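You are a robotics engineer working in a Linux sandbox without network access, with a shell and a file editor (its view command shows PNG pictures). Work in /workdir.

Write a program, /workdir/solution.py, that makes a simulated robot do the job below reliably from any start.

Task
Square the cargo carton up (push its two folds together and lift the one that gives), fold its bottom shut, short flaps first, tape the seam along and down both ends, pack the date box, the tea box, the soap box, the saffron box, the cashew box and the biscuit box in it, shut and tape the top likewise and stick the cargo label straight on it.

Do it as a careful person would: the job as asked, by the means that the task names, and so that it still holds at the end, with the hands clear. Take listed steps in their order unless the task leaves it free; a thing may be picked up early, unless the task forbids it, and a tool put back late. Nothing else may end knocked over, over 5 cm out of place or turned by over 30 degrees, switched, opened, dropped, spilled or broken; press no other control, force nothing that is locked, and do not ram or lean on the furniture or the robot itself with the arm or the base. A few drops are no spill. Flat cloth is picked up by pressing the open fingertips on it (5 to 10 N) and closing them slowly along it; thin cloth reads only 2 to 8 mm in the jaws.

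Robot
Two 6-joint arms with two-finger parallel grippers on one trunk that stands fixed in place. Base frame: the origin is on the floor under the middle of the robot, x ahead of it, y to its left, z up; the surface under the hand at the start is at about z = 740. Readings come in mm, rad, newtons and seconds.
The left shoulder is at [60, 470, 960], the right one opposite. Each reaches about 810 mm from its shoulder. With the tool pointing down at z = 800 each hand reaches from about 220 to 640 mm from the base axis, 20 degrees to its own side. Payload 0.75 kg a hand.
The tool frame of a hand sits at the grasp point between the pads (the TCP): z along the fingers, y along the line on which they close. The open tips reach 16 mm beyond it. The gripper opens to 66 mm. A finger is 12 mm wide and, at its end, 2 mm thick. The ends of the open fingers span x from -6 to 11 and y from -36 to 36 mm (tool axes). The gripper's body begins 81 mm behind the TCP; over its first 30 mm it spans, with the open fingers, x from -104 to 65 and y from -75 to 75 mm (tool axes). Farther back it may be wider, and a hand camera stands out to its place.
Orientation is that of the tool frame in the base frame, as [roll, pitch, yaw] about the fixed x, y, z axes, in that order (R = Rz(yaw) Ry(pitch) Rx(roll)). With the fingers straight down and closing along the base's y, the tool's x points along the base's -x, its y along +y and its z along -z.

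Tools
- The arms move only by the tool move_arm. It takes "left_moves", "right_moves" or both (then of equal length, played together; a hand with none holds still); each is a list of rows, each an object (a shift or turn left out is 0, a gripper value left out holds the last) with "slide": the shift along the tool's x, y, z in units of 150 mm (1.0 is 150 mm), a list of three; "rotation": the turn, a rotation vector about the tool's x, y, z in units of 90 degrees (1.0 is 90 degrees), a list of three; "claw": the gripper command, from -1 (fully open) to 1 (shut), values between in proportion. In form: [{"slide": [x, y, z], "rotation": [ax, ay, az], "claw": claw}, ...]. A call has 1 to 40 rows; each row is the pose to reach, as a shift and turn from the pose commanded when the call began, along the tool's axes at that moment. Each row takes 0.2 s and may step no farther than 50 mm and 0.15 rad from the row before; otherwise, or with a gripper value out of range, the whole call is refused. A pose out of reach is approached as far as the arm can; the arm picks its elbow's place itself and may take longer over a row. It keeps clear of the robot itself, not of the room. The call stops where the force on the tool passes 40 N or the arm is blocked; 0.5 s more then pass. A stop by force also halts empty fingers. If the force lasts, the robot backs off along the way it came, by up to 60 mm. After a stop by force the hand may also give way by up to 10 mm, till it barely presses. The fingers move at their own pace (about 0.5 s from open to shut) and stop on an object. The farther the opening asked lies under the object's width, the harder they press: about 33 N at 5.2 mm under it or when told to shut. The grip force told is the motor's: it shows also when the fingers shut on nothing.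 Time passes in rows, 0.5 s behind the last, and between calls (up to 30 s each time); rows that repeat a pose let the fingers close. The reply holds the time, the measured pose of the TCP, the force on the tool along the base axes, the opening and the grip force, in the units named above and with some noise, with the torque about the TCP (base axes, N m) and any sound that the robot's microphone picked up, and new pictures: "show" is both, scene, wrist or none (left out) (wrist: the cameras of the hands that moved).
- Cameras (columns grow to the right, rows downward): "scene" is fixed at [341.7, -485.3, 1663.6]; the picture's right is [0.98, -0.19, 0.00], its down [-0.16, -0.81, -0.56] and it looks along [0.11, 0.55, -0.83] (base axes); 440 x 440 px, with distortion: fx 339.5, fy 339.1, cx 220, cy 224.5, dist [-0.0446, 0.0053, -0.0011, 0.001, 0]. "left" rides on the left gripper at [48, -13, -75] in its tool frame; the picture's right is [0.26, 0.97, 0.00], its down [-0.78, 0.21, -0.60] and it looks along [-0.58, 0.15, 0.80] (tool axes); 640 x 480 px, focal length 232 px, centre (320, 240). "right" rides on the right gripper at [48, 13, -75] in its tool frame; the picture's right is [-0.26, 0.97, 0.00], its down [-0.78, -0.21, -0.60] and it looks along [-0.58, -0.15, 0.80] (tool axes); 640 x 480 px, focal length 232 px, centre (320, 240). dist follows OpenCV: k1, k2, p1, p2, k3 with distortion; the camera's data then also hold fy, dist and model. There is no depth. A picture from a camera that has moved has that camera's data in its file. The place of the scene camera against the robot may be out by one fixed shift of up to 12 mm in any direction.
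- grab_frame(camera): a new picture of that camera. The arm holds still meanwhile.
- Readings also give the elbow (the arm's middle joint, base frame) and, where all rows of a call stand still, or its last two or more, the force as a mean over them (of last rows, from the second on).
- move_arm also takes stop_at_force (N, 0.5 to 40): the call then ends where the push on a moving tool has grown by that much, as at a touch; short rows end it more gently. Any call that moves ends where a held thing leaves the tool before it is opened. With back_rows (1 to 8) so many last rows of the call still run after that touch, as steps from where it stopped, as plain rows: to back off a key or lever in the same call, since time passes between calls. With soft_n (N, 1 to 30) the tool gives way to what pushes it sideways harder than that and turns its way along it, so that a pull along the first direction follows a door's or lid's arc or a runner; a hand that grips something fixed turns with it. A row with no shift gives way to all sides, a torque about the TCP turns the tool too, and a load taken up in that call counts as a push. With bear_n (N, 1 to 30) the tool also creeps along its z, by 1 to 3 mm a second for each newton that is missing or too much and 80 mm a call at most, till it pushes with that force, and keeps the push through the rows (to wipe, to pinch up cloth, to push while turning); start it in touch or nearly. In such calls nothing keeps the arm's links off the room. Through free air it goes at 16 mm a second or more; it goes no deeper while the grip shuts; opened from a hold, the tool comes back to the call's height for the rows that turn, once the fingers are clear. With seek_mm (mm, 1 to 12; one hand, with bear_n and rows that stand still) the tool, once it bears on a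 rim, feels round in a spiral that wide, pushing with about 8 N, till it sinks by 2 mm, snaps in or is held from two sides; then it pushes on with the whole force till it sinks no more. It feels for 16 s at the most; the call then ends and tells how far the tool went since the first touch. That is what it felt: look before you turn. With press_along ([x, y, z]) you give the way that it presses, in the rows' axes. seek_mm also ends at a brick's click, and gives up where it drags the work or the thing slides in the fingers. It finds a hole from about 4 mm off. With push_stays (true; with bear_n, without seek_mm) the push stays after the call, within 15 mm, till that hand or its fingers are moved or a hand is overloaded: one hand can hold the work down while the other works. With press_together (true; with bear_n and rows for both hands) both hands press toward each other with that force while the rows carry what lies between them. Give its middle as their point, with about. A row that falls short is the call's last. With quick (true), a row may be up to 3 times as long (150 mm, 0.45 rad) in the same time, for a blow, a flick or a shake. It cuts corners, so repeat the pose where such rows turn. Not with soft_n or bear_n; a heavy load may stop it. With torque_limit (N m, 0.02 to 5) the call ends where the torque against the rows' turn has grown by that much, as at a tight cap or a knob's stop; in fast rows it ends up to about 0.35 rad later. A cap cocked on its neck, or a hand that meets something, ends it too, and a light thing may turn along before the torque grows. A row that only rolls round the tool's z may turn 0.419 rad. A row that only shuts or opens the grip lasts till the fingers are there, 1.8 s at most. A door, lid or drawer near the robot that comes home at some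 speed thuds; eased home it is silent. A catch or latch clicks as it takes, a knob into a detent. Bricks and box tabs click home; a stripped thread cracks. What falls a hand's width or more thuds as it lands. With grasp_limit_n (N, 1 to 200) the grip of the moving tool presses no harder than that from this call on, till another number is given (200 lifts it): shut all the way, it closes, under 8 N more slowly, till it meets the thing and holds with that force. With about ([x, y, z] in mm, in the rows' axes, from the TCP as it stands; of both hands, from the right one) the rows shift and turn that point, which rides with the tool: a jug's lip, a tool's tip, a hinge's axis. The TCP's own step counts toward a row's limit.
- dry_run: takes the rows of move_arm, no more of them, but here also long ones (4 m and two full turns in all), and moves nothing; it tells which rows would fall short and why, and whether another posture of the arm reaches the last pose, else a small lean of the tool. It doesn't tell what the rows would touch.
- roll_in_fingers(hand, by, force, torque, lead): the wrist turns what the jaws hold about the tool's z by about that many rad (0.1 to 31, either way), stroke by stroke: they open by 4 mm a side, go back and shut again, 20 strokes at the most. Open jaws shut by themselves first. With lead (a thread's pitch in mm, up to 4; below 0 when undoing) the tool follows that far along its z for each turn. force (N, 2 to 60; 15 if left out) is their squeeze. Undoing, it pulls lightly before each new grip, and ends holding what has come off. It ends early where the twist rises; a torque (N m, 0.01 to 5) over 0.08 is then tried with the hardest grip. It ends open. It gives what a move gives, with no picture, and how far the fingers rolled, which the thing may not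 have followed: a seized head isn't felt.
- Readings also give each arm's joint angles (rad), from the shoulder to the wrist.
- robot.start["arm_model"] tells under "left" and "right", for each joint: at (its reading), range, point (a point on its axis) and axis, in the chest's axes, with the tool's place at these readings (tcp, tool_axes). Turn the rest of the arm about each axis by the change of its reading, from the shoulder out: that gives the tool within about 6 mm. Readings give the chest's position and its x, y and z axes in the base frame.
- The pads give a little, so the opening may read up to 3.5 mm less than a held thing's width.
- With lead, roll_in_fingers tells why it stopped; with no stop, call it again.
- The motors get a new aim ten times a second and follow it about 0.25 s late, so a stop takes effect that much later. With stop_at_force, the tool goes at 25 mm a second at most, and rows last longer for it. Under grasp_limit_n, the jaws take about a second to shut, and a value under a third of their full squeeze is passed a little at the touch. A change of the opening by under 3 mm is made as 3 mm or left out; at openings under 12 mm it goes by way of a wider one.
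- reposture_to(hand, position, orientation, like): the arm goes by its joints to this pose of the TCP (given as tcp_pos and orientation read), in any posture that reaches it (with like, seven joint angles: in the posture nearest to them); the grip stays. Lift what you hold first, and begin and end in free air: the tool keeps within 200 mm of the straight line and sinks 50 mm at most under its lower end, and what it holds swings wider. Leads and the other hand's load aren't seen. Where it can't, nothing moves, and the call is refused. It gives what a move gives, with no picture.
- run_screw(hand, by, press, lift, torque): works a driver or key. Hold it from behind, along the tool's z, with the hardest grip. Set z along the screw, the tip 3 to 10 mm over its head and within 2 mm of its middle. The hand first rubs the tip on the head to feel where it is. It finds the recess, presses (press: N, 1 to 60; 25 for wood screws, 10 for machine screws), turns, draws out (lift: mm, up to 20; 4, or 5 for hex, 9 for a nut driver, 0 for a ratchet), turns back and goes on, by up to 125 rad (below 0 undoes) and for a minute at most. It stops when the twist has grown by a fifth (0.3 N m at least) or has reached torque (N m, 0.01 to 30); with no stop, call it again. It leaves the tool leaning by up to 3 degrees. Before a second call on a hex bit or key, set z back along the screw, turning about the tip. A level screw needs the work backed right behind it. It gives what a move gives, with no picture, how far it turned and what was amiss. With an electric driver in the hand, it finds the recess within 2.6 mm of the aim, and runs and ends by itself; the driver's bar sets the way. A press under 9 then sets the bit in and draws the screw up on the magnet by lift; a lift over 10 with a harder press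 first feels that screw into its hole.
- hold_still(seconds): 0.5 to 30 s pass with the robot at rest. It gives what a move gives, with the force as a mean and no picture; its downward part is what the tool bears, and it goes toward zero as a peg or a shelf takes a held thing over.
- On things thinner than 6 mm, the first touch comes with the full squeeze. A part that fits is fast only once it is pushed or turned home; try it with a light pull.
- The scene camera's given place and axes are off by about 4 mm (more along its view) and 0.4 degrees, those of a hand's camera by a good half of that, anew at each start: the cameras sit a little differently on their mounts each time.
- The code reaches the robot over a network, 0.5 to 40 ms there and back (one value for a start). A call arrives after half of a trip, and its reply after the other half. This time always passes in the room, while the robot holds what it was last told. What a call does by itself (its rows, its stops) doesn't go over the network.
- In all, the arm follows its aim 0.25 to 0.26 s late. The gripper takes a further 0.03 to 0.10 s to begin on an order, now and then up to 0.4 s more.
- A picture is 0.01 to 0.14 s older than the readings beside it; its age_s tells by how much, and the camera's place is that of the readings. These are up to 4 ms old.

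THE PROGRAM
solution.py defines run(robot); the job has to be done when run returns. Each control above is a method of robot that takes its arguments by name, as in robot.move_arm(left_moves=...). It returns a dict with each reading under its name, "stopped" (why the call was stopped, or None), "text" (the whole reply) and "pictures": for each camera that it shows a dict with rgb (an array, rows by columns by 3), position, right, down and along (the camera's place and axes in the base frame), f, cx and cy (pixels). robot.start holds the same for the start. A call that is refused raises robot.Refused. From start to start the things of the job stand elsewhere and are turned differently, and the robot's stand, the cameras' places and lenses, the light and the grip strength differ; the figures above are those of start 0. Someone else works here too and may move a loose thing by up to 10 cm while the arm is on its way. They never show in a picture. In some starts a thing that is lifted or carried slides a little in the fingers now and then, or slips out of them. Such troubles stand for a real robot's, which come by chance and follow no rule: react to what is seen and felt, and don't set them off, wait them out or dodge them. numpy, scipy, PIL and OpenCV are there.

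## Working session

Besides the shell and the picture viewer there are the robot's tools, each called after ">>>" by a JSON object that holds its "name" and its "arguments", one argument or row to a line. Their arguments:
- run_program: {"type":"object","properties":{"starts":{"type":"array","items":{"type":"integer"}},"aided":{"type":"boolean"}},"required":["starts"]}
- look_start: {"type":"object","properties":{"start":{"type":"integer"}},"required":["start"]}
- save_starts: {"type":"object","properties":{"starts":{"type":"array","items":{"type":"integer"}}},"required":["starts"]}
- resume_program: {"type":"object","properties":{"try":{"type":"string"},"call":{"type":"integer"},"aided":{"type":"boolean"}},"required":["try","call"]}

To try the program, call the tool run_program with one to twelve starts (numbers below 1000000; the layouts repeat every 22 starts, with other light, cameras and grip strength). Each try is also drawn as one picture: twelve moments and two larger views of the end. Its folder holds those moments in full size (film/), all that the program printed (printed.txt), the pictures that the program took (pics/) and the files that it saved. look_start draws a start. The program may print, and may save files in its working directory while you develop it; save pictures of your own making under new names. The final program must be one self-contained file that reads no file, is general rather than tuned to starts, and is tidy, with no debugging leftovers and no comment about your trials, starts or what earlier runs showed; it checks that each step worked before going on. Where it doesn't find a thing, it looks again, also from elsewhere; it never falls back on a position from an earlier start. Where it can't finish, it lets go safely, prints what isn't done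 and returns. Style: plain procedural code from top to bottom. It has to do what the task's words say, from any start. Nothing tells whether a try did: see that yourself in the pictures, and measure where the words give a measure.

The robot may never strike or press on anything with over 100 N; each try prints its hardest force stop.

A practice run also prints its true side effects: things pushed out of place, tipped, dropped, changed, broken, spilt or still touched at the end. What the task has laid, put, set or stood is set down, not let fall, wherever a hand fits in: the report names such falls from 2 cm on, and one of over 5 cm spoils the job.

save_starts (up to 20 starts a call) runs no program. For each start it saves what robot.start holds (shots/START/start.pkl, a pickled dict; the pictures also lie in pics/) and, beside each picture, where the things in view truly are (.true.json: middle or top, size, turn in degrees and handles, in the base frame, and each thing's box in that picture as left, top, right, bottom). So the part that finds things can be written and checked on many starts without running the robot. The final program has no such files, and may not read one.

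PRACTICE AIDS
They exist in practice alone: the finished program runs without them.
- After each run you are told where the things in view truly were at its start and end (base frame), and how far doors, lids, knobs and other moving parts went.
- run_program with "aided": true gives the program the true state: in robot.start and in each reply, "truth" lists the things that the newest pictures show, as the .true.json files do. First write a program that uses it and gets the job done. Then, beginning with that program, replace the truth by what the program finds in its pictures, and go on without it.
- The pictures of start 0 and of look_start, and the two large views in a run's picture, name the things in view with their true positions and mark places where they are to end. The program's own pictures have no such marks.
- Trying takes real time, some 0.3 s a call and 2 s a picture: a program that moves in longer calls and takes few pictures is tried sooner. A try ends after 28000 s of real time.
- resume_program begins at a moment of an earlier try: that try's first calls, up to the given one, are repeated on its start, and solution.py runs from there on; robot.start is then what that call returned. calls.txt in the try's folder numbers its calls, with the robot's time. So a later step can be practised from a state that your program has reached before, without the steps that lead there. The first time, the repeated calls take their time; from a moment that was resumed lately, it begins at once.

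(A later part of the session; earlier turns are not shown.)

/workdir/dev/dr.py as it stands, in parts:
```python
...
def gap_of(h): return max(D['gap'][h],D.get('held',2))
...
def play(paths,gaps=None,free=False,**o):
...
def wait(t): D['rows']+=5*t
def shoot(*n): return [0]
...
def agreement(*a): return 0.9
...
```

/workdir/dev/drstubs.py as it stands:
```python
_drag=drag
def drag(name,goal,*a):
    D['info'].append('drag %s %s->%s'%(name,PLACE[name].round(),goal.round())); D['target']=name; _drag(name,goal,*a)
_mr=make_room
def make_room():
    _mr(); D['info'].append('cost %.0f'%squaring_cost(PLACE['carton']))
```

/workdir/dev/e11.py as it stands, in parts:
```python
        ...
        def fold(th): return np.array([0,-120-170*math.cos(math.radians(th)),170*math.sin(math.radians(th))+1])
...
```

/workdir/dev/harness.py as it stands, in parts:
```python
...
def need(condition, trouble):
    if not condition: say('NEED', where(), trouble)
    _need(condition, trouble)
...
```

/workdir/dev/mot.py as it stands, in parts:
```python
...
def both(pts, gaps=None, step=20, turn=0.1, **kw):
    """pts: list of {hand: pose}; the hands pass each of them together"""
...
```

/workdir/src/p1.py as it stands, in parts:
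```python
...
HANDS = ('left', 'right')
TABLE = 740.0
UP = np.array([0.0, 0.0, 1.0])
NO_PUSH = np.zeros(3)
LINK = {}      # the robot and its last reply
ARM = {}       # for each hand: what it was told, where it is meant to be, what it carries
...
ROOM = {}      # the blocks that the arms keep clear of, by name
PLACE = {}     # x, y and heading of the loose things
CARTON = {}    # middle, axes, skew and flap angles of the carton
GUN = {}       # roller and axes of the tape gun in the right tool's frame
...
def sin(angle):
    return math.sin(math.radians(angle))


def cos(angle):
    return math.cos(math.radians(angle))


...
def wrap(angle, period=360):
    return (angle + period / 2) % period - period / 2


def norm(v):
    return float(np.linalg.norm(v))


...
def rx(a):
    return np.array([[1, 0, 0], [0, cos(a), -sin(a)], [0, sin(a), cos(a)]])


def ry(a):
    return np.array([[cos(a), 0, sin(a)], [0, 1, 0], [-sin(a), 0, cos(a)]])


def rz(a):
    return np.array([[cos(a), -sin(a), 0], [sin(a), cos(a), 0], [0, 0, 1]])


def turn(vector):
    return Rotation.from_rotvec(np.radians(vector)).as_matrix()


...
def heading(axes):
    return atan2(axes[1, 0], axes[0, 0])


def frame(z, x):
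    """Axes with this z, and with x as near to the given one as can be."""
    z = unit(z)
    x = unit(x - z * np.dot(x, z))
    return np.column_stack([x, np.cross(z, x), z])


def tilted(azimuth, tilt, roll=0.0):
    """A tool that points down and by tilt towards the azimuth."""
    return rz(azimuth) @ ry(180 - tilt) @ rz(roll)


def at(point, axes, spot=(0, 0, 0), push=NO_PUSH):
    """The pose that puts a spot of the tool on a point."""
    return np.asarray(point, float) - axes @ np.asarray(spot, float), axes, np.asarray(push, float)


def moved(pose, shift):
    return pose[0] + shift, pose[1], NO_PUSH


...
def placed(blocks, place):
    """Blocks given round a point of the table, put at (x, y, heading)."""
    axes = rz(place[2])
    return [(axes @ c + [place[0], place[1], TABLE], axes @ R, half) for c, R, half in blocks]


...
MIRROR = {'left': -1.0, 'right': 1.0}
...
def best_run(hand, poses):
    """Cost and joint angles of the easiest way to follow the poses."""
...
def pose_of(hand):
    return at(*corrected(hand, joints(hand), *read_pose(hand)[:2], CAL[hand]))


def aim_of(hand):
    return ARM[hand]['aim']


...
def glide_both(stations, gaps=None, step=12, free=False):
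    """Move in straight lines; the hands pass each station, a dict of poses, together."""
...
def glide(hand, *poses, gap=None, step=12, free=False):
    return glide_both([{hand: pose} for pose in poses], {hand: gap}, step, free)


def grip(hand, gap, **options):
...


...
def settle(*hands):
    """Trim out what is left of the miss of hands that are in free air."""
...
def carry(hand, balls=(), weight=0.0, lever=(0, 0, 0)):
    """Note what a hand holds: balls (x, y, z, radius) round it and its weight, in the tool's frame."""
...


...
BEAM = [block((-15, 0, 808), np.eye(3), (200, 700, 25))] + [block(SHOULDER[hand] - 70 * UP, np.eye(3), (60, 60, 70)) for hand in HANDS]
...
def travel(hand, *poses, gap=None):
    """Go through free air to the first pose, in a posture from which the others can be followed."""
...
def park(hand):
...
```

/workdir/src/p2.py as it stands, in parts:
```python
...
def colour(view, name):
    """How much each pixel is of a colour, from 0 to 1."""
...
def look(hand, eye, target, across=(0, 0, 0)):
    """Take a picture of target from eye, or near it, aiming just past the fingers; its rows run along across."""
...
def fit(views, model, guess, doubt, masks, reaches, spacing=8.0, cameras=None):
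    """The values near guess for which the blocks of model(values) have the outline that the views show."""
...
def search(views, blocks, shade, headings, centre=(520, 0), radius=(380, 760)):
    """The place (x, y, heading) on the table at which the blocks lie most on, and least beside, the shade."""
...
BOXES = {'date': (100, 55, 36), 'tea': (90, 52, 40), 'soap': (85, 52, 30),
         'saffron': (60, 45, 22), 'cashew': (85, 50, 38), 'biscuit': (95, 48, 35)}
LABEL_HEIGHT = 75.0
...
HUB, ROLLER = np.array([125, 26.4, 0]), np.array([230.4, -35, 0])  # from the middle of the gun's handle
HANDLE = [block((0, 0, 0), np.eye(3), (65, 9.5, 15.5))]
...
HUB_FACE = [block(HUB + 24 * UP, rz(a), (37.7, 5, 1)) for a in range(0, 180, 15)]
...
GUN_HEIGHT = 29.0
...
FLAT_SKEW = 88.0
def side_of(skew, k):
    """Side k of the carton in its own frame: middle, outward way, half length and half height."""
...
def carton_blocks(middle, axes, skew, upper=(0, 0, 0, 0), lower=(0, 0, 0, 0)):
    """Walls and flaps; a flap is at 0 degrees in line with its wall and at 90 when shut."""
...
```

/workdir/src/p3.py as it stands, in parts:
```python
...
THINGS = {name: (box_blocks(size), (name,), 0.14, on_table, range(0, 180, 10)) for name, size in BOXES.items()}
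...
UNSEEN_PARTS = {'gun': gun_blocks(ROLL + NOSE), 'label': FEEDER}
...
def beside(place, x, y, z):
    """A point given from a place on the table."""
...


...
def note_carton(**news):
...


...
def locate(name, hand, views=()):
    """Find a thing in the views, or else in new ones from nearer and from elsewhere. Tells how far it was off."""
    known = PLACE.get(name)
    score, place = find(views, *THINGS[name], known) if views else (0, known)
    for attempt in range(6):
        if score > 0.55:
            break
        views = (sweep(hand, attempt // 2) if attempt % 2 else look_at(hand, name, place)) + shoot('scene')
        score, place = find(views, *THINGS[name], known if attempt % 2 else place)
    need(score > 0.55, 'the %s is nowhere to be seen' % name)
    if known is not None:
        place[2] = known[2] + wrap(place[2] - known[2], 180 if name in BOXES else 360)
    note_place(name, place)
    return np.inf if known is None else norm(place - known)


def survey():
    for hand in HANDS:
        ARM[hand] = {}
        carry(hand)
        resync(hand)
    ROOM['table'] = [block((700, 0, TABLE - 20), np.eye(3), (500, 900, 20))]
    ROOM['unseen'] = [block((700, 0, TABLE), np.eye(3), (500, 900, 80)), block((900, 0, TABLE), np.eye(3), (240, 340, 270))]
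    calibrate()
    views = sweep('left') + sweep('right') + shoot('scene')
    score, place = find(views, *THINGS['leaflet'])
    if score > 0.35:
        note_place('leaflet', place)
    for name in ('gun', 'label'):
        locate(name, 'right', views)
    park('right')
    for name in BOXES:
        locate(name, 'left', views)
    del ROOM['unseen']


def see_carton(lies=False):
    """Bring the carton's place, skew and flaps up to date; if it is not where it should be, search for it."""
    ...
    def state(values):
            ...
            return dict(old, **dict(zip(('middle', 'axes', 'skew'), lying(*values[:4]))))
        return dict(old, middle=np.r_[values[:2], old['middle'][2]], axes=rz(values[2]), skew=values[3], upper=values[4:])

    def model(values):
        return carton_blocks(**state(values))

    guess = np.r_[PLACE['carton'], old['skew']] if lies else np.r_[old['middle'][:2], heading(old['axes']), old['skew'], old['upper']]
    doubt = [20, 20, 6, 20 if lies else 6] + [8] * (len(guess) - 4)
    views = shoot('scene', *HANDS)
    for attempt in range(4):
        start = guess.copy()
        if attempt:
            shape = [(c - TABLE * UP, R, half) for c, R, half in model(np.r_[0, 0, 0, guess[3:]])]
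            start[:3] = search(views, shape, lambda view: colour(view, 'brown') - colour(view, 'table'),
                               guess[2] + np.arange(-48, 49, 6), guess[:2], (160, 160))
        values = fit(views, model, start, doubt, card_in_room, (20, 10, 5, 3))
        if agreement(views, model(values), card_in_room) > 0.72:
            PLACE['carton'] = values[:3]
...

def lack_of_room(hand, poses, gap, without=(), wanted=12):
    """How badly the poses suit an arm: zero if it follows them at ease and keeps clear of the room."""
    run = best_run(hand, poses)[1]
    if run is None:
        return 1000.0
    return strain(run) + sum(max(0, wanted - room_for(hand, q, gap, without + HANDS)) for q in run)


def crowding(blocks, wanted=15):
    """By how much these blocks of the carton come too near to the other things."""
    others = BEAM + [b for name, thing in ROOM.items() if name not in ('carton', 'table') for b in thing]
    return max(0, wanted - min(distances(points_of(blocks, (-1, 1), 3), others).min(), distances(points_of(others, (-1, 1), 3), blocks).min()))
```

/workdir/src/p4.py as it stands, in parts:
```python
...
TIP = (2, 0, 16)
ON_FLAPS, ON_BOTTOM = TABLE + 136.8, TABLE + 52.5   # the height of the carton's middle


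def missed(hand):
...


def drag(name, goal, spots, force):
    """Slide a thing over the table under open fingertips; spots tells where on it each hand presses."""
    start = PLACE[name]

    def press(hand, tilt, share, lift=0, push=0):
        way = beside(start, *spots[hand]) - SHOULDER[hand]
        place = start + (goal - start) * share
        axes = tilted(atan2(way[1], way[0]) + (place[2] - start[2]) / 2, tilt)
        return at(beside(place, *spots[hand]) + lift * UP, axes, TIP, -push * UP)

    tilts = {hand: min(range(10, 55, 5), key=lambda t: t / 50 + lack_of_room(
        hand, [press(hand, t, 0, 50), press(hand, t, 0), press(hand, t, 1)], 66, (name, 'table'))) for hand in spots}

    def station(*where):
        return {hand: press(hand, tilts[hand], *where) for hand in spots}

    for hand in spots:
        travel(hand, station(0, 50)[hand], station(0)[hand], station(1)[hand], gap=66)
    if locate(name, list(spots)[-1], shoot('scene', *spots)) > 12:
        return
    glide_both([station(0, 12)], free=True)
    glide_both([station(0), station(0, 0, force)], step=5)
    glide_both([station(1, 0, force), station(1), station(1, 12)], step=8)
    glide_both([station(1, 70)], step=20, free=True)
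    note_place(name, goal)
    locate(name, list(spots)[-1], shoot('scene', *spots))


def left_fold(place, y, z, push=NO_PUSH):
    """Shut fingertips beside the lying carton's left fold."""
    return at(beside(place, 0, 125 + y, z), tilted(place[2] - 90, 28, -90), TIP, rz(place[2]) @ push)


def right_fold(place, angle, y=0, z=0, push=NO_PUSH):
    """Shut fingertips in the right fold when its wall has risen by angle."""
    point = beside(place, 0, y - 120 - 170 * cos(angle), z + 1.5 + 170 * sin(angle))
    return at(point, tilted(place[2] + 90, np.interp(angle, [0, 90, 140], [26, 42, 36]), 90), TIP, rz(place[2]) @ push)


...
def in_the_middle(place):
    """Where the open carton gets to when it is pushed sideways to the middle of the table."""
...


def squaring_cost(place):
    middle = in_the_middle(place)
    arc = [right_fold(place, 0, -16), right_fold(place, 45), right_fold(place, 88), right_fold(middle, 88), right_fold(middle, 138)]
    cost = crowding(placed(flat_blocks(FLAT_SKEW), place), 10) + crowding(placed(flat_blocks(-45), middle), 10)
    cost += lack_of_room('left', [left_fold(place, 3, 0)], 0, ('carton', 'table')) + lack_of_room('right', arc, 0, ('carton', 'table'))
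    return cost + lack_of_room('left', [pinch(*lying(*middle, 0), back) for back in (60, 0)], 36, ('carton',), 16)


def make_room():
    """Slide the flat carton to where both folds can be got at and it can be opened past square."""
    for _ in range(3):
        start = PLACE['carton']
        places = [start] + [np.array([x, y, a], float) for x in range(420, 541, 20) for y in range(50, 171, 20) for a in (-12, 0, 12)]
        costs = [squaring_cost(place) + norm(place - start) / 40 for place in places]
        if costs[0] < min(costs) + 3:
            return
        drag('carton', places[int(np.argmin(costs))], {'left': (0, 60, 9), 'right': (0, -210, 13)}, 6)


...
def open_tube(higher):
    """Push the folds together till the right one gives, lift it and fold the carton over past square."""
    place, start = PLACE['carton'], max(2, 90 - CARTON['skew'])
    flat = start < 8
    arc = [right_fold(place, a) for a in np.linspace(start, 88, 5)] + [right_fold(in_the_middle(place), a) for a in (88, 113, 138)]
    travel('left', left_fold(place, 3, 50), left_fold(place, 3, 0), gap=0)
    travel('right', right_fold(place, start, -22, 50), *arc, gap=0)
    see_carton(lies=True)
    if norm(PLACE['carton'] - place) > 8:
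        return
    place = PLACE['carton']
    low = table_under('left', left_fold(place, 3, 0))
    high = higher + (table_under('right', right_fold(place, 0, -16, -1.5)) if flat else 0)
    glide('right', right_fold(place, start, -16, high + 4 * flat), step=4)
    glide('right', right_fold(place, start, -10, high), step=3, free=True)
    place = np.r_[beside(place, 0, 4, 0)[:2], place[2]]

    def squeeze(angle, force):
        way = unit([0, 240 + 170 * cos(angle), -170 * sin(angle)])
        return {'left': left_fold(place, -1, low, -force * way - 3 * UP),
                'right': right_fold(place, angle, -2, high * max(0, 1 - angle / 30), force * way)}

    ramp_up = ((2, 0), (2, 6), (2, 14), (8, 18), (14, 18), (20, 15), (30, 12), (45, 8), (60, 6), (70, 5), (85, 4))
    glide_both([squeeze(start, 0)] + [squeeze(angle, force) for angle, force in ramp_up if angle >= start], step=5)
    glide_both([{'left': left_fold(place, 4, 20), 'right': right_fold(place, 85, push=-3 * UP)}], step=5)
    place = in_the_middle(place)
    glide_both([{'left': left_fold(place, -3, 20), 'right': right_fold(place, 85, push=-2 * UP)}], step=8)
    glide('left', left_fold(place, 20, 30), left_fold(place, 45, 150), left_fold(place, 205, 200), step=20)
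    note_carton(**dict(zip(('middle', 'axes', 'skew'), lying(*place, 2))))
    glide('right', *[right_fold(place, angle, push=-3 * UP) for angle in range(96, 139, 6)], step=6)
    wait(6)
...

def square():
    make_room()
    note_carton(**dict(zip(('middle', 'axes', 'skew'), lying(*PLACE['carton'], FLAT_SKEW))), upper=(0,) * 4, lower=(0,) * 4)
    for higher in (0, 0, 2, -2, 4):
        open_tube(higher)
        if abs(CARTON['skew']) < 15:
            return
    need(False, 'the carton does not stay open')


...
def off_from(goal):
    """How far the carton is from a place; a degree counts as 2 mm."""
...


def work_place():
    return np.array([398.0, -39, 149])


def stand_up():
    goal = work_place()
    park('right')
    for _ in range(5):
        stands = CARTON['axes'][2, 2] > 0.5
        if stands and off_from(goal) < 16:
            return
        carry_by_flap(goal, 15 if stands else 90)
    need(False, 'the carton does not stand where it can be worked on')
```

```bash
cd /workdir; python3 - <<'E'
p='src/p4.py'; s=open(p).read()
a=s.index("def left_fold"); b=s.index("def right_fold")
s=s[:a]+'''def left_fold(place, y, z, push=NO_PUSH, tilt=28):
    """Shut fingertips beside the lying carton's left fold."""
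    return at(beside(place, 0, 125 + y, z), tilted(place[2] - 90, tilt, -90), TIP, rz(place[2]) @ push)


'''+s[b:]
a=s.index("    ramp_up = "); b=s.index("def square")
s=s[:a]+'''    def prop(angle, down):
        return {'left': left_fold(place, -2 - 52 * cos(angle) / sin(angle), 52, (0, -3, 0), 50),
                'right': right_fold(place, angle, -2, push=(0, 3, -down))}

    ramp_up = ((2, 0), (2, 6), (2, 14), (8, 18), (14, 18), (20, 15), (30, 12), (45, 8), (60, 6), (68, 5))
    glide_both([squeeze(start, 0)] + [squeeze(angle, force) for angle, force in ramp_up if angle >= start] + [prop(74, 3), prop(84, 3)], step=5)
    place = in_the_middle(place)
    glide_both([prop(84, 3), prop(96, 8)], step=8)
    glide_both([{'left': left_fold(place, 40, 70, tilt=50), 'right': right_fold(place, 100, push=-8 * UP)}], step=6)
    glide('left', left_fold(place, 90, 150), left_fold(place, 205, 200), step=20, free=True)
    glide('right', *[right_fold(place, angle, push=-np.interp(angle, [100, 125], [8, 3]) * UP) for angle in range(102, 139, 6)], step=6)
    wait(6)
    glide('right', *[right_fold(place, angle, z=(138 - angle) / 4) for angle in range(130, 79, -10)], step=8)
    glide('right', right_fold(place, 80, -50, 70), step=20, free=True)
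    PLACE['carton'] = place
    note_carton(skew=5)
    see_carton(lies=True)


'''+s[b:]
s=s.replace('''    cost += lack_of_room('left', [left_fold(place, 3, 0)], 0,''','''    cost += lack_of_room('left', [left_fold(place, 3, 0), left_fold(place, -15, 52, tilt=50)], 0,''')
s=s.replace("travel('left', left_fold(place, 3, 50), left_fold(place, 3, 0), gap=0)","travel('left', left_fold(place, 3, 50), left_fold(place, 3, 0), left_fold(in_the_middle(place), 0, 52, tilt=50), gap=0)")
s=s.replace("        if costs[0] < min(costs) + 3:\n","        goal = places[int(np.argmin(costs))]\n        if costs[0] < min(costs) + 3 or norm(goal - start) < 8:\n")
s=s.replace("drag('carton', places[int(np.argmin(costs))], {","drag('carton', goal, {")
s=s.replace("def drag(name, goal, spots, force):","def drag(name, goal, spots, force, gap=66):").replace("press(hand, t, 1)], 66,","press(hand, t, 1)], gap,").replace("station(1)[hand], gap=66)","station(1)[hand], gap=gap)")
a=s.index("def work_place"); b=s.index("def stand_up")
s=s[:a]+'''def free_place(x, y, angle):
    """The place near x, y at which the standing carton keeps clear of the other things."""
    places = [np.array([x + dx, y + dy, angle], float) for dx in (0, -10, 10, 20) for dy in range(-40, 61, 10)]
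    return min(places, key=lambda place: norm(place - [x, y, angle]) / 4
               + crowding(carton_blocks(np.r_[place[:2], ON_FLAPS], rz(angle), 0), 22))


'''+s[b:]
s=s.replace("goal = work_place()","goal = free_place(*WORK_PLACE)").replace("# the height of the carton's middle\n","# the height of the carton's middle\nWORK_PLACE, PACK_PLACE = (398, -39, 149), (392, 10, 90)\n")
open(p,'w').write(s)

p='src/p3.py'; s=open(p).read()
a=s.index("    views = shoot('scene', *HANDS)\n    for attempt in range(4):"); b=s.index("def lack_of_room")
s=s[:a]+'''    def fitted(skew=None):
        start = guess.copy()
        if skew is not None:
            start[3] = skew
            shape = [(c - TABLE * UP, R, half) for c, R, half in model(np.r_[0, 0, 0, start[3:]])]
            start[:3] = search(views, shape, lambda view: colour(view, 'brown') - colour(view, 'table'),
                               guess[2] + np.arange(-48, 49, 6), guess[:2], (160, 160))
        values = fit(views, model, start, doubt, card_in_room, (20, 10, 5, 3))
        return agreement(views, model(values), card_in_room), values

    views = shoot('scene', *HANDS)
    for attempt in range(3):
        score, values = fitted()
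        if score < 0.8:
            score, values = max([(score, values)] + [fitted(skew) for skew in ((0, 30, 60, FLAT_SKEW) if lies else (guess[3],))], key=lambda x: x[0])
        if score > 0.72:
            PLACE['carton'] = values[:3]
            note_carton(**state(values))
            return
        for hand in HANDS:
            if attempt < 2 and not len(ARM[hand]['held']) and not norm(aim_of(hand)[2]):
                views += look(hand, old['middle'] + [-100 * attempt, -220 * MIRROR[hand], 300], old['middle'])
    need(False, 'the carton is not to be seen as it should be')


'''+s[b:]
s=s.replace("score > 0.55","score > 0.6")
open(p,'w').write(s)
E
cat > src/p5.py <<'E'
# ---------------------------------------------------------------- folding the flaps

DOWN = np.diag([1.0, -1, -1])


def on_top(x, y, z):
    """A point given from the middle of the carton's top."""
    return CARTON['middle'] + CARTON['axes'] @ [x, y, 52.5 + z]


def lean(a, b, roll=0):
    """A tool whose back leans by a towards the carton's +x and by b towards its +y."""
    return CARTON['axes'] @ rx(-b) @ ry(a) @ DOWN @ rz(roll)


def on_flap(k, angle, radius, along, off, skew=0):
    """A point on the outside of a flap, and the way that the flap faces."""
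    wall, out, _, height = side_of(skew, k)
    way, face = cos(angle) * UP - sin(angle) * out, sin(angle) * UP + cos(angle) * out
    point = wall + height * UP + radius * way + (1.75 + off) * face + along * np.array([k % 2, 1 - k % 2, 0])
    return CARTON['middle'] + CARTON['axes'] @ point, CARTON['axes'] @ face


def short_flap_pose(hand, angle, gap, force=0, off=0):
    """A finger's pad on the hand's short flap; as the flaps go down they pull the carton square."""
    skew = CARTON['skew'] * np.interp(angle, [4, 28], [1, 0])
    if hand == 'left':
        point, face = on_flap(0, angle, np.interp(angle, [50, 90], [60, 54]), 0, off, skew)
        axes = lean(np.interp(angle, [0, 70], [30, 45]), -10, np.interp(angle, [40, 95], [90, 10]))
    else:
        point, face = on_flap(2, angle, np.interp(angle, [50, 90], [60, 44]), np.interp(angle, [40, 90], [0, -8]), off, skew)
        axes = lean(np.interp(angle, [0, 50, 90], [-20, -30, -40]), 20, np.interp(angle, [35, 85], [-90, 0]))
    return at(point, rz(-skew) @ axes, (2, -gap / 2, 16), -force * face)


def straddle(x, y, z, angle, gap, down=0, side=0):
    """The left hand astride long flap 3, its inner fingertip on the short flap."""
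    return at(on_top(x, y, z), lean(42, angle, 180), (2, gap / 2, 16), CARTON['axes'] @ [0, side, -down])


def long_flap_pose(hand, angle, force=0, off=0, side=0):
    if hand == 'left':
        point, face = on_flap(3, angle, np.interp(angle, [0, 30, 90], [66, 62, 58]), 25, off)
        return at(point, lean(15, -32), TIP, -force * face)
    point, face = on_flap(1, angle, np.interp(angle, [0, 30, 90], [66, 60, 52]), 30, off)
    return at(point, lean(-8, np.interp(angle, [0, 90], [34, 30])), (2, 34, 16), side * CARTON['axes'][:, 1] - force * face)


def fold_short_flaps():
    """Both hands fold the short flaps and go on holding them."""
    start = {'left': CARTON['upper'][0], 'right': CARTON['upper'][2]}
    for hand in HANDS:
        way = [short_flap_pose(hand, angle, 36) for angle in range(0, 101, 20)]
        travel(hand, moved(short_flap_pose(hand, start[hand], 36, off=15), 42 * UP), *way, gap=36)
    see_carton()
    glide_both([{hand: short_flap_pose(hand, start[hand], 36, off=15) for hand in HANDS}], free=True)
    settle(*HANDS)
    first = min(start.values())
    glide_both([{hand: short_flap_pose(hand, first, 36, off=3) for hand in HANDS}], step=8)
    angles = [a for a in [*range(-20, 15, 2), *range(16, 31, 3), *range(32, 101, 4)] if a >= first]
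    gaps = [np.interp(a, [45, 85], [36, 0]) for a in angles]
    done = play({hand: [short_flap_pose(hand, a, gap, min((a - first) / 2, 8)) for a, gap in zip(angles, gaps)] for hand in HANDS},
                dict.fromkeys(HANDS, gaps))
    need(done and max(missed(hand) for hand in HANDS) < 25, 'the short flaps do not go down')
    note_carton(skew=0, upper=(95, CARTON['upper'][1], 95, CARTON['upper'][3]))


def trap_short_flaps():
    """The left hand lets its short flap up, pushes it down again astride a long flap and leans that over both."""
    glide('left', moved(aim_of('left'), 25 * UP), at(on_top(115, 0, 100), aim_of('left')[1]), gap=44, free=True)
    note_carton(upper=(50, *CARTON['upper'][1:]))
    travel('left', straddle(140, -64, 75, 0, 44), straddle(88, -68, -10, 0, 44), straddle(88, -80, -7, 48, 10))
    see_carton()
    glide('left', straddle(135, -64, 70, 0, 44), free=True)
    done = glide('left', straddle(96, -64, 40, 0, 44), straddle(90, -66, 15, 0, 44, 8), straddle(88, -68, -10, 0, 44, 10), step=6)
    angles = range(0, 49, 4)
    gaps = [np.interp(a, [0, 20, 48], [36, 20, 10]) for a in angles]
    path = [straddle(88, np.interp(a, [0, 20], [-71, -80]), np.interp(a, [20, 48], [-10, -7]), a, gap, 11) for a, gap in zip(angles, gaps)]
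    need(done and play({'left': path}, {'left': gaps}) and missed('left') < 25, 'the first long flap does not go over the short ones')
    note_carton(upper=(90, CARTON['upper'][1], 90, 42))


def fold_long_flaps():
    """Fold both long flaps and press their creases; they spring back half way, over the short ones."""
    axes, first = aim_of('right')[1], min(CARTON['upper'][1], 0)
    glide('right', moved(aim_of('right'), CARTON['axes'] @ [0, 10, 15]), at(on_top(-75, 30, 70), axes), at(on_top(-45, 70, 125), lean(-12, 25)),
          moved(long_flap_pose('right', first, off=15), 55 * UP), step=15, free=True)
    see_carton()
    glide('right', long_flap_pose('right', first, off=15), gap=66, free=True)
    glide('right', long_flap_pose('right', first, off=3))
    angles = np.linspace(first, 90, 31)
    forces, gaps = np.interp(angles, [0, 14, 78, 90], [0, 9, 11, 22]), list(np.interp(angles, [40, 70], [10, 16]))
    held = [straddle(88, -80, -7, np.interp(a, [36, 60], [48, 22]), gap, np.interp(a, [50, 80], [11, 3]), force * cos(a))
            for a, force, gap in zip(angles, forces, gaps)]
    done = play({'left': held, 'right': [long_flap_pose('right', a, force) for a, force in zip(angles, forces)]}, {'left': gaps})
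    need(done and missed('right') < 25, 'the second long flap does not go down')
    hold = aim_of('left')
    glide('left', *[moved(hold, -back * hold[1][:, 2] - side * CARTON['axes'][:, 1]) for back, side in ((12, 3), (50, 4), (100, 4))], gap=34, step=10)
    note_carton(upper=(90, 90, 90, 22))
    travel('left', long_flap_pose('left', 22, off=20), long_flap_pose('left', 90), gap=0)
    see_carton()
    glide('left', long_flap_pose('left', 22, off=3))
    angles = range(22, 91, 4)
    forces = np.interp(angles, [22, 34, 78, 90], [0, 9, 10, 16])
    done = play({'left': [long_flap_pose('left', a, force) for a, force in zip(angles, forces)],
                 'right': [long_flap_pose('right', 90, 22, side=-force * cos(a)) for a, force in zip(angles, forces)]})
    need(done and missed('left') < 25, 'the first long flap does not go down')
    wait(15)
    glide_both([{hand: long_flap_pose(hand, *where) for hand in HANDS} for where in ((85, 3), (70, 3), (55, 3), (45, 0, 40))], step=10)
    note_carton(upper=(88, 53, 88, 53))


def shut_flaps():
    fold_short_flaps()
    trap_short_flaps()
    fold_long_flaps()
    see_carton()
    need(min(CARTON['upper'][1::2]) > 35, 'the long flaps do not stay folded')


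E
cat > src/p6.py <<'E'
# ---------------------------------------------------------------- taping

HANGING = tilted(0, 52, 180).T                             # the gun's axes in the tool, once it hangs in the jaws
ON_SEAM = np.array([[-1.0, 0, 0], [0, 0, 1], [0, 1, 0]])   # its axes in the carton's, with the handle level
GUN_BALLS = [(230, -35, 0, 28), (200, -10, 0, 35), (125, 26, 0, 60), (40, 0, 0, 20), (-50, 0, 0, 20)]
END, TAIL = 135.5, 52                                      # where the roller's middle is on an end wall; how far down it goes


def gun_grasp(place, lift=0, back=0):
    return at(beside(place, 35, 0, GUN_HEIGHT - 2 + lift), tilted(place[2], 42, 180), (0, 0, back))


def gun_grasp_cost(place):
    poses = [gun_grasp(place, 50, 40), gun_grasp(place), gun_grasp(place, 150)]
    return lack_of_room('right', poses, 44, ('gun', 'table')) + crowding(placed(THINGS['gun'][0] + UNSEEN_PARTS['gun'], place), 15, 'gun')


def slide_gun(goal):
    drag('gun', goal, {'right': (*HUB[:2], GUN_HEIGHT + 25)}, 10, 56)


def see_gun():
    """Measure with the hand's own camera how the gun lies in the jaws. Tells whether it is there."""
    point, axes, _ = pose_of('right')

    def lie(values):
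        own = turn(values[:3]) @ HANGING
        return own @ [-38, 0, 6] + values[3:], own

    def model(values):
        handle, own = lie(values)
        return [(point + axes @ (handle + own @ c), axes @ own @ R, half) for c, R, half in HANDLE + HUB_FACE]

    views = shoot('right')
    GUN['values'] = fit(views, model, GUN.get('values', np.zeros(6)) * [0, 1, 0, 1, 0, 1], [1.5, 8, 1.5, 8, 1.5, 8], red_on_rest, (50, 25, 10, 4), 4.0)
    handle, own = lie(GUN['values'])
    GUN.update(roller=handle + own @ ROLLER, axes=own)
    carry('right', [(*(handle + own @ ball[:3]), ball[3]) for ball in GUN_BALLS], 4.0, handle + own @ [100, 10, 0])
    return gap_of('right') > 8 and agreement(views, model(GUN['values']), red_on_rest, 4.0) > 0.4


def take_gun():
    """Take the gun by its handle, after pulling it nearer if it lies too far off."""
    for _ in range(8):
        place = PLACE['gun']
        if gun_grasp_cost(place) > 6:
            hub = beside(place, *HUB)
            turned = [np.r_[(hub - rz(a) @ HUB)[:2] + [dx, dy], a] for a in place[2] + np.arange(-20, 21, 10)
                      for dx in range(-100, 41, 20) for dy in range(-80, 81, 20)]
            slide_gun(min(turned, key=lambda p: gun_grasp_cost(p) + (p[0] + norm(p - place) + abs(p[2] - place[2])) / 100))
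            continue
        travel('right', gun_grasp(place, 50, 40), gun_grasp(place), gun_grasp(place, 150), gap=44)
        if locate('gun', 'right', shoot('scene', 'right')) > 15 or missed('right') > 15:
            continue
        place = PLACE['gun']
        glide('right', gun_grasp(place, 22, 20), free=True)
        glide('right', gun_grasp(place, 4), step=8, free=True)
        settle('right')
        grip('right', 0, grasp_limit_n=200)
        if gap_of('right') > 12:
            carry('right', [(0, 0, 0, 1)], 4.0, HANGING @ [65, 10, 0])
            glide('right', gun_grasp(place, 24), step=5)
            glide('right', gun_grasp(place, 150))
            GUN.clear()
            if see_gun():
                del ROOM['gun']
                return
            glide('right', gun_grasp(place, 4), step=8)
            carry('right')
        grip('right', 44)
        glide('right', gun_grasp(place, 25, 20), gun_grasp(place, 90, 40), free=True)
    need(False, 'the tape gun cannot be picked up')


def put_gun_down():
    place = PLACE['gun']
    shift = GUN['roller'] - GUN['axes'] @ (ROLLER - [38, 0, -6])
    down = [at(pose[0], pose[1], shift) for pose in (gun_grasp(place, lift) for lift in (120, 45, 4))]
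    travel('right', *down)
    glide('right', down[1])
    carry('right')
    glide('right', down[2], step=5)
    grip('right', 44)
    glide('right', *[moved(down[2], lift * UP - back * down[2][1][:, 2]) for lift, back in ((21, 20), (86, 40))], free=True)
    locate('gun', 'right', shoot('scene', 'right'))


def roller_pose(x, z, slope, along=0, down=0, y=0):
    """The gun with its roller at x, y, z from the middle of the top, pushing along the seam and down."""
    axes = CARTON['axes'] @ ry(-slope) @ ON_SEAM @ GUN['axes'].T
    return at(on_top(x, y, z), axes, GUN['roller'], CARTON['axes'] @ [along, 0, -down])


def roll(*points, step=6):
    need(glide('right', *[roller_pose(*point) for point in points], step=step), 'the tape gun was held up')
    point, axes, _ = pose_of('right')
    return (point + axes @ GUN['roller'] - on_top(0, 0, 0)) @ CARTON['axes']


def across_seam(z, down=0):
    """The left hand's open fingertips on both long flaps."""
    return at(on_top(88, 0, z), lean(35, 0, 180), (4, 0, 16), -down * UP)


def beside_seam(z, down=0):
    return at(on_top(10, -58, z), lean(15, -32), TIP, -down * UP)


def lay_tape():
    """Roll up the far end, along the seam and down the near end while the left hand holds the carton."""
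    whole = [(-165, 25, 78), (-150, -TAIL, 80), (-END, 20, 78), (0, 12, 78), (102, 12, 76), (104, 12, 38), (END, -TAIL, 38), (160, -76, 70)]
    travel('left', across_seam(75), across_seam(0), gap=66)
    need(travel('right', *[roller_pose(*point) for point in whole]) and see_gun(), 'the tape gun slipped')
    see_carton()
    glide('left', across_seam(50), free=True)
    glide('left', across_seam(42), across_seam(34, 14), across_seam(0, 20), across_seam(0, 24), step=6)
    need(missed('left') < 15, 'the long flaps cannot be pressed shut')
    note_carton(upper=(90,) * 4)
    glide('right', roller_pose(-160, -TAIL + 2, 80), roller_pose(-150, -TAIL, 80), step=8, free=True)
    see_carton()
    x = roll((-END, -TAIL, 80), (-END, -TAIL, 80, 8))[0]
    need(abs(x + END) < 12, 'the roller does not meet the far end')
    roll((x, -TAIL, 80, 8), (x, -5, 78, 8))
    roll((x, 2, 78, 8), (x, 12, 78, 4), (x + 3, 22, 78), (x + 26, 22, 78), step=4)
    need(see_gun(), 'the tape gun slipped')
    z = roll((x + 27, 14, 78), (x + 27, 14, 78, 0, 9))[2]
    need(abs(z - 13) < 12, 'the roller does not meet the top')
    roll((x + 35, z, 78, 3, 9), (15, z, 80, 3, 9))
    glide('left', across_seam(3), across_seam(20), at(on_top(150, -60, 70), across_seam(0)[1]), step=10, free=True)
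    travel('left', moved(beside_seam(60), CARTON['axes'] @ [-20, -72, 0]), beside_seam(0), gap=0)
    need(see_gun(), 'the tape gun slipped')
    z = roll((102, z, 76, 3, 9), (104, z - 2, 38, 2, 8))[2]
    glide('left', beside_seam(30), beside_seam(0), beside_seam(0, 20), step=10)
    roll((114, z + 2, 38, 4, 7), step=3)
    roll((118, z + 2, 38, 4), (140, z, 39, 3), (141, z - 18, 39, 2), step=4)
    x = roll((END, z - 20, 38), (END, z - 20, 38, -9), step=3)[0]
    need(abs(x - END) < 14, 'the roller does not meet the near end')
    roll((x, z - 12 - TAIL, 38, -9, 1), step=4)
    roll((x + 2, -TAIL, 48, -5), (x + 14, -60, 54, -2), (x + 20, -68, 58, -2), (x + 22, -74, 62, -2), (x + 24, -76, 70, -2), (x + 40, -74, 70))
    roll((175, -20, 75))
    glide('left', beside_seam(2), beside_seam(30), moved(beside_seam(70), CARTON['axes'] @ [10, -72, 0]), step=10, free=True)
    park('left')


def tape_holds():
    """Whether the pictures show tape along the seam and down both ends."""
    views = look('left', on_top(250, -70, 110), on_top(100, 0, -10)) + look('right', on_top(-250, 70, 110), on_top(-100, 0, -10))
    see_carton()
    strips = [(views, [on_top(x + dx, y, 0) for dx in range(0, 51, 10) for y in (-9, 9)]) for x in (-115, -55, 5, 65)]
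    strips += [([view], [on_top(x, y, z) for z in (-12, -22, -32) for y in (-9, 0, 9)]) for view, x in zip(views, (123.5, -123.5))]
    shares = [share_of(seen_in, ('tape',), np.array(points)) for seen_in, points in strips]
    return min(shares) > 0.5


def tape_seam():
    for _ in range(2):
        take_gun()
        lay_tape()
        put_gun_down()
        if tape_holds():
            return
    need(False, 'the tape is not all along the seam and down both ends')


def return_gun(home):
    """Slide the gun back to where it lay at first, if it had to be pulled nearer."""
    for _ in range(4):
        if norm(beside(PLACE['gun'], *HUB) - beside(home, *HUB)) < 18 and abs(wrap(PLACE['gun'][2] - home[2])) < 10:
            return
        slide_gun(np.r_[home[:2], PLACE['gun'][2] + wrap(home[2] - PLACE['gun'][2])])
    need(False, 'the tape gun is not back in its place')


E
cat > src/p7.py <<'E'
# ---------------------------------------------------------------- turning the carton over and packing it

DIAGONAL = 29.0   # from the seam to the line through two upright edges
# for each box: its place along and across the carton, the hand's lean across it, what it lies on, the hand's lean along it, the grasp's offset
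SLOTS = {'date': (56, 30, 18, 0, 0, -10), 'tea': (54, -30, -18, 0, 0, -8), 'soap': (-48, 28, 17, 0, 27, 8),
         'saffron': (-48, -28, -17, 0, 27, 8), 'cashew': (-48, 34, 20, 30, 27, 8), 'biscuit': (-50, -34, -20, 22, 27, 10)}


def on_edge(hand, middle, azimuth, pitch, roll, over=0, force=0, back=0):
    """Open fingers round an upright edge of the carton, which has turned by over about the line between the hands."""
    line = rz(azimuth)[:, 0]
    inwards = line * MIRROR[hand]
    axes = turn(-line * over) @ turn(np.cross(UP, inwards) * pitch) @ frame(inwards, UP) @ rz(roll)
    return at(middle - inwards * (123 + back), axes, TIP, force * inwards)


def turn_over():
    """Hold the carton between two opposite edges and stand it on its taped bottom."""
    goal = free_place(*PACK_PLACE)

    def station(z, over, pitches, force=0, back=0):
        start = np.r_[CARTON['middle'][:2], heading(CARTON['axes']) % 360 - DIAGONAL]
        x, y, azimuth = start + (goal + [0, 0, DIAGONAL] - start) * over / 180
        return {hand: on_edge(hand, np.array([x, y, z]), azimuth, pitch, roll, over, force, back)
                for hand, pitch, roll in zip(HANDS, pitches, (168, 0))}

    def swing():
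        return [station(932, over, (0, (45 if over < 90 else -25) * cos(over) ** 2), 9) for over in range(0, 181, 5)]

    high, low, first, last = ON_FLAPS - 32, ON_BOTTOM + 32, (15, 45), (-38, -35)
    for hand in HANDS:
        way = [station(880, 0, first, 0, 65), station(high, 0, first)] + swing()[::3] + [station(low, 180, last)]
        travel(hand, *[poses[hand] for poses in way], gap=66)
    see_carton()
    glide_both([station(high, 0, first, 0, 45)], free=True)
    glide_both([station(high, 0, first, 0, 12)], step=10, free=True)
    glide_both([station(high, 0, first), station(high, 0, first, 9)], step=3)
    need(max(missed(hand) for hand in HANDS) < 14, 'the hands do not meet the carton\'s edges')
    glide_both([station(870, 0, first, 9)], step=5)
    glide_both(swing(), step=8)
    glide_both([station(890, 180, (-10, -35), 9), station(low + 21, 180, last, 9)], step=8)
    glide_both([station(low, 180, last, 9)], step=4)
    glide_both([station(low + 2, 180, last), station(low + 4, 180, last, 0, 15), station(low + 36, 180, last, 0, 60)], step=6)
    note_carton(middle=np.r_[goal[:2], ON_BOTTOM], axes=rz(goal[2]), skew=0, upper=(0,) * 4, lower=(90,) * 4)
    see_carton()


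def slide_carton(goal):
    """Slide the upright carton between two opposite edges till it stands at goal."""
    def station(share, z, force=0, back=0):
        start = np.r_[CARTON['middle'][:2], heading(CARTON['axes']) % 360]
        x, y, angle = start + (goal - start) * share
        return {hand: on_edge(hand, np.array([x, y, z]), angle - DIAGONAL, pitch, 180, 0, force, back) for hand, pitch in zip(HANDS, (30, 54))}

    for _ in range(3):
        if off_from(goal) < 16:
            return
        for hand in HANDS:
            travel(hand, station(0, 860, 0, 65)[hand], *[station(k / 10, 820)[hand] for k in range(11)], gap=66)
        see_carton()
        glide_both([station(0, 820, 0, 45)], free=True)
        glide_both([station(0, 820, 0, 12)], step=10, free=True)
        glide_both([station(0, 820), station(0, 820, 8)], step=3)
        glide_both([station(k / 20, 820, 8) for k in range(1, 21)])
        glide_both([station(1, 820), station(1, 822, 0, 15), station(1, 865, 0, 60)], step=6)
        note_carton(middle=np.r_[goal[:2], ON_BOTTOM], axes=rz(goal[2]))
        see_carton()
    need(off_from(goal) < 25, 'the carton does not stand where it can be shut')


def depth_of_grasp(name):
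    return 3 if BOXES[name][2] > 25 else -1


def box_grasp(name, place, across, lift=0):
    along, offset = SLOTS[name][4:]
    return at(beside(place, offset, 0, BOXES[name][2] - depth_of_grasp(name) + lift), rz(place[2]) @ rx(across) @ ry(along) @ DOWN)


def best_grasp(name, place):
    """Cost, half turn and sideways lean of the easiest grasp of a box."""
    options = []
    for half_turn in (0, 180):
        for across in range(-20, 21, 5):
            poses = [box_grasp(name, place + [0, 0, half_turn], across, lift) for lift in (70, 0)]
            cost = abs(across) / 2 + lack_of_room('left', poses, 66, (name, 'table'), 8) + min(best_run('left', poses)[0], 20) / 2
            options.append((cost, half_turn, across))
    return min(options)


def take_box(name):
    length, width, height = BOXES[name]
    for _ in range(8):
        place = PLACE[name]
        cost, half_turn, across = best_grasp(name, place)
        if cost > 24:
            goals = [place + [dx, dy, turned] for dx in range(-90, 91, 30) for dy in range(-90, 91, 30) for turned in (-30, 0, 30)]
            clear = [goal for goal in goals if not any(crowding(placed(THINGS[name][0], place + (goal - place) * f), 4, name) for f in (0.3, 0.6, 1))]
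            goal = min(clear + [place], key=lambda goal: best_grasp(name, goal)[0] + norm(goal - place) / 30)
            if best_grasp(name, goal)[0] < cost - 5:
                drag(name, goal, {'left': (0, 0, height)}, 5, 24)
                continue
        travel('left', *[box_grasp(name, place + [0, 0, half_turn], across, lift) for lift in (70, 0)], gap=66)
        if locate(name, 'left', shoot('scene', 'left')) > 15 or missed('left') > 15:
            continue
        place = PLACE[name] + [0, 0, half_turn]
        glide('left', box_grasp(name, place, across, 28), free=True)
        glide('left', box_grasp(name, place, across), step=8)
        grip('left', 0, grasp_limit_n=12)
        if abs(gap_of('left') - width) < 8:
            axes = (ry(SLOTS[name][4]) @ DOWN).T
            carry('left', [(*(axes @ [x - SLOTS[name][5], 0, depth_of_grasp(name) - height / 2]), 32) for x in (20 - length / 2, 0, length / 2 - 20)], 1.0)
            if glide('left', box_grasp(name, place, across, 20), step=6) and glide('left', box_grasp(name, place, across, 90)) and gap_of('left') > width - 8:
                del ROOM[name]
                return
            carry('left')
        grip('left', 66)
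        glide('left', box_grasp(name, place, across, 90), free=True)
    need(False, 'the %s box cannot be picked up' % name)


def lay_box(name):
    """Lower the held box past the flaps, leaning the hand so that it fits in. Tells whether the box got there."""
    (x, y, across, base, along, offset), (_, width, height) = SLOTS[name], BOXES[name]
    side = np.sign(y)
    floor = TABLE + 7.5 + base + (height - depth_of_grasp(name)) * cos(across) + width / 2 * sin(abs(across))

    def spot(y, z, share=1.0):
        return at(on_top(x + offset, y, z - on_top(0, 0, 0)[2]), CARTON['axes'] @ rx(share * across) @ ry(along) @ DOWN)

    if not travel('left', spot(0, 995, 0), spot(y, 900), spot(y, floor)) or gap_of('left') < width - 8:
        return False
    see_carton()
    glide('left', spot(5 * side, 960, 0.2), free=True)
    glide('left', spot(y + 8 * side, 900), spot(y + 8 * side, 868), spot(y - 6 * side, 848), spot(y - 6 * side, floor + 22), step=10)
    glide('left', spot(y, floor + 12), spot(y, floor), step=4)
    carry('left')
    grip('left', min(66, width + 14))
    glide('left', spot(y - side, floor + 25), spot(y, 880), spot(0, 965, 0), step=15, free=True)
    return True


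def pack():
    park('right')
    for name in BOXES:
        for attempt in range(4):
            need(attempt < 3, 'the %s box keeps slipping' % name)
            take_box(name)
            if lay_box(name):
                break
            carry('left')
            locate(name, 'left')
    grip('left', 66, grasp_limit_n=200)


E
cat > src/p8.py <<'E'
# ---------------------------------------------------------------- the label

def label_hold(middle, axes, pitch, bend, gap, shift=(0, 0, 0)):
    """The lower finger under the label's near third, which is bent up by an angle."""
    way = axes @ ry(pitch)[:, 0]
    tool = frame(way, np.cross(UP, way))
    point = middle + axes @ (np.array([-19 - 38 * cos(bend), 0, 38 * sin(bend)]) + shift)
    return at(point, tool, (2, -gap / 2 * np.sign(tool[2, 1]), 2))


def take_label():
    """Scoop up the end of the label that stands out from the feeder, pinch it and peel the label off."""
    def hold(bend, gap, shift=(0, 0, 0)):
        return label_hold(beside(PLACE['label'], 0, 0, LABEL_HEIGHT), rz(PLACE['label'][2]), pitch, bend, gap, shift)

    def cost(p):
        nonlocal pitch
        pitch = p
        return p / 5 + lack_of_room('right', [hold(0, 66, (-16, 0, 45)), hold(0, 66, (-17, 0, 0)), hold(p, 16)], 66, ('label',), 16)

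    pitch = 55
    for _ in range(5):
        pitch = min(range(55, 76, 5), key=cost)
        travel('right', hold(0, 66, (-16, 0, 45)), hold(0, 66, (-17, 0, 0)), hold(pitch, 0, (14, 0, 150)), gap=66)
        if locate('label', 'right', shoot('scene', 'right')) > 15 or missed('right') > 15:
            continue
        glide('right', hold(0, 66, (-17, 0, 0)), step=8, free=True)
        settle('right')
        glide('right', hold(0, 66), step=5)
        bends = list(range(5, pitch + 1, 5)) + [pitch] * 5
        gaps = list(np.interp(bends[:-5], [0, pitch], [66, 16])) + [10, 5, 0, 0, 0]
        play({'right': [hold(bend, gap) for bend, gap in zip(bends, gaps)]}, {'right': gaps})
        glide('right', *[hold(pitch, 0, shift) for shift in ((8, 0, 15), (14, 0, 35), (14, 0, 70), (14, 0, 150))], step=6)
        carry('right', [(0, 0, 40, 35), (0, 0, 85, 35)])
        return
    need(False, 'the label cannot be picked up')


def dab(x, y, z, down=0):
    return at(on_top(x, y, z), lean(38, -10, 180), (4, 0, 16), -down * UP)


def stick_label():
    """Lay the label along the seam, press its far end down, draw the fingers out and press all of it."""
    def hold(shift, gap=0):
        return label_hold(on_top(0, 42, 0), CARTON['axes'], 40, 40, gap, shift)

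    travel('right', hold((10, 0, 75)), hold((0, 0, 2)))
    see_carton()
    settle('right')
    glide('right', *[hold(shift) for shift in ((10, 0, 60), (8, 0, 50), (6, 0, 38), (4, 0, 24), (2, 0, 10), (0, 0, 2))], step=5)
    travel('left', dab(55, 36, 50), dab(48, 36, 0), gap=36)
    glide('left', dab(44, 38, 10), dab(44, 38, 0), dab(44, 38, 0, 7), step=5)
    carry('right')
    gaps = [4, 8, 12, 14, 14]
    play({'right': [hold((0, 0, 2), gap) for gap in gaps]}, {'right': gaps})
    pose = aim_of('right')
    glide('right', moved(pose, -50 * pose[1][:, 2] - 15 * CARTON['axes'][:, 0]), step=4)
    glide('right', moved(aim_of('right'), [0, -90, 50]), free=True)
    park('right')
    glide('left', dab(44, 38, 0), dab(44, 38, 18), step=6)
    for x in (15, -10, -30, -48):
        glide('left', dab(x + 6, 40, 30), dab(x, 40, 8), dab(x, 40, 0), dab(x, 40, 0, 8), dab(x, 40, 0, 8), dab(x, 40, 0), dab(x, 40, 30), step=6)
    park('left')


E
cat > src/p9.py <<'E'
def close_up():
    slide_carton(free_place(*WORK_PLACE))


def label():
    take_label()
    stick_label()


STEPS = [('survey', survey), ('square', square), ('stand', stand_up), ('shut1', shut_flaps), ('tape1', tape_seam), ('flip', turn_over),
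         ('pack', pack), ('slide', close_up), ('shut2', shut_flaps), ('tape2', tape_seam), ('home', lambda: return_gun(PLACE['gun at first'])), ('label', label)]


def run(robot):
    LINK.update(robot=robot, reply=robot.start)
    for number, (name, step) in enumerate(STEPS):
        try:
            step()
        except RuntimeError as trouble:
            print('Not done:', name, trouble)
            return
E
python3 - <<'E'
p='/workdir/src/p3.py'; s=open(p).read()
s=s.replace('''def crowding(blocks, wanted=15):
    """By how much these blocks of the carton come too near to the other things."""
    others = BEAM + [b for name, thing in ROOM.items() if name not in ('carton', 'table') for b in thing]''','''def crowding(blocks, wanted=15, own='carton'):
    """By how much the blocks of a thing come too near to the other things."""
    others = BEAM + [b for name, thing in ROOM.items() if name not in (own, 'table') for b in thing]''')
s=s.replace("    park('right')\n    for name in BOXES:","    PLACE['gun at first'] = PLACE['gun']\n    park('right')\n    for name in BOXES:")
open(p,'w').write(s)
E
cat >> dev/drstubs.py <<'E'
def see_gun():
    own=HANGING; handle=own@[-38,0,6]; GUN.update(roller=handle+own@ROLLER,axes=own)
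    carry('right', [(*(handle + own @ ball[:3]), ball[3]) for ball in GUN_BALLS], 4.0, handle + own @ [100, 10, 0]); return True
_th=tape_holds
def share_of(*a): return 1
def view_of(*a): return 0
_tg=take_gun
def take_gun(): D['target']='gun'; D['held']=20; _tg()
_pg=put_gun_down
def put_gun_down(): _pg(); D['held']=2
_tb=take_box
def take_box(n):
    D['target']=n; D['held']=BOXES[n][1]; c=best_grasp(n,PLACE[n])
    if c[0]>12: D['info'].append('%s %.0f/%d'%(n,c[0],c[2]))
    _tb(n)
_lb=lay_box
def lay_box(n): r=_lb(n); D['held']=2; return r
_tl=take_label
def take_label(): D['target']='label'; _tl()
_fp=free_place
def free_place(*a):
    r=_fp(*a)
    if norm(r-a)>0: D['info'].append('free %s'%(r-a)[:2])
    return r
E
time python3 dev/dr.py 18
```

```text
18 868s cpu 14 drag carton [383. 102.   4.]->[480. 130.   0.] cost 0 | fold_short_flaps:62 l carton -15,r carton -1; trap_short_flaps:70 l carton 1; trap_short_flaps:75 l carton -1; trap_short_flaps:79 l carton -4; fold_long_flaps:86 r carton 4; fold_long_flaps:95 l carton 1,r carton -13; fold_long_flaps:105 l carton -15; fold_long_flaps:109 l carton -15; take_gun:57 r gun 0; take_gun:59 r gun 0; take_gun:62 r gun 2; turn_over:41 r carton -5; turn_over:42 r carton -6; turn_over:43 r carton -5,l beam 9; lay_box:135 l carton 0; lay_box:136 l carton 0; lay_box:138 l carton 0; lay_box:139 l carton 0; slide_carton:61 r strain -9; slide_carton:62 r strain -9,r carton 5; slide_carton:63 r strain -9,r carton 5; slide_carton:64 r strain -6,r carton 5,l carton -15; slide_carton:65 l carton -15; take_label:27 r beam 10; stick_label:53 arms 6; stick_label:58 r strain -8
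real	0m15.661s
user	0m15.551s
sys	0m0.105s
```

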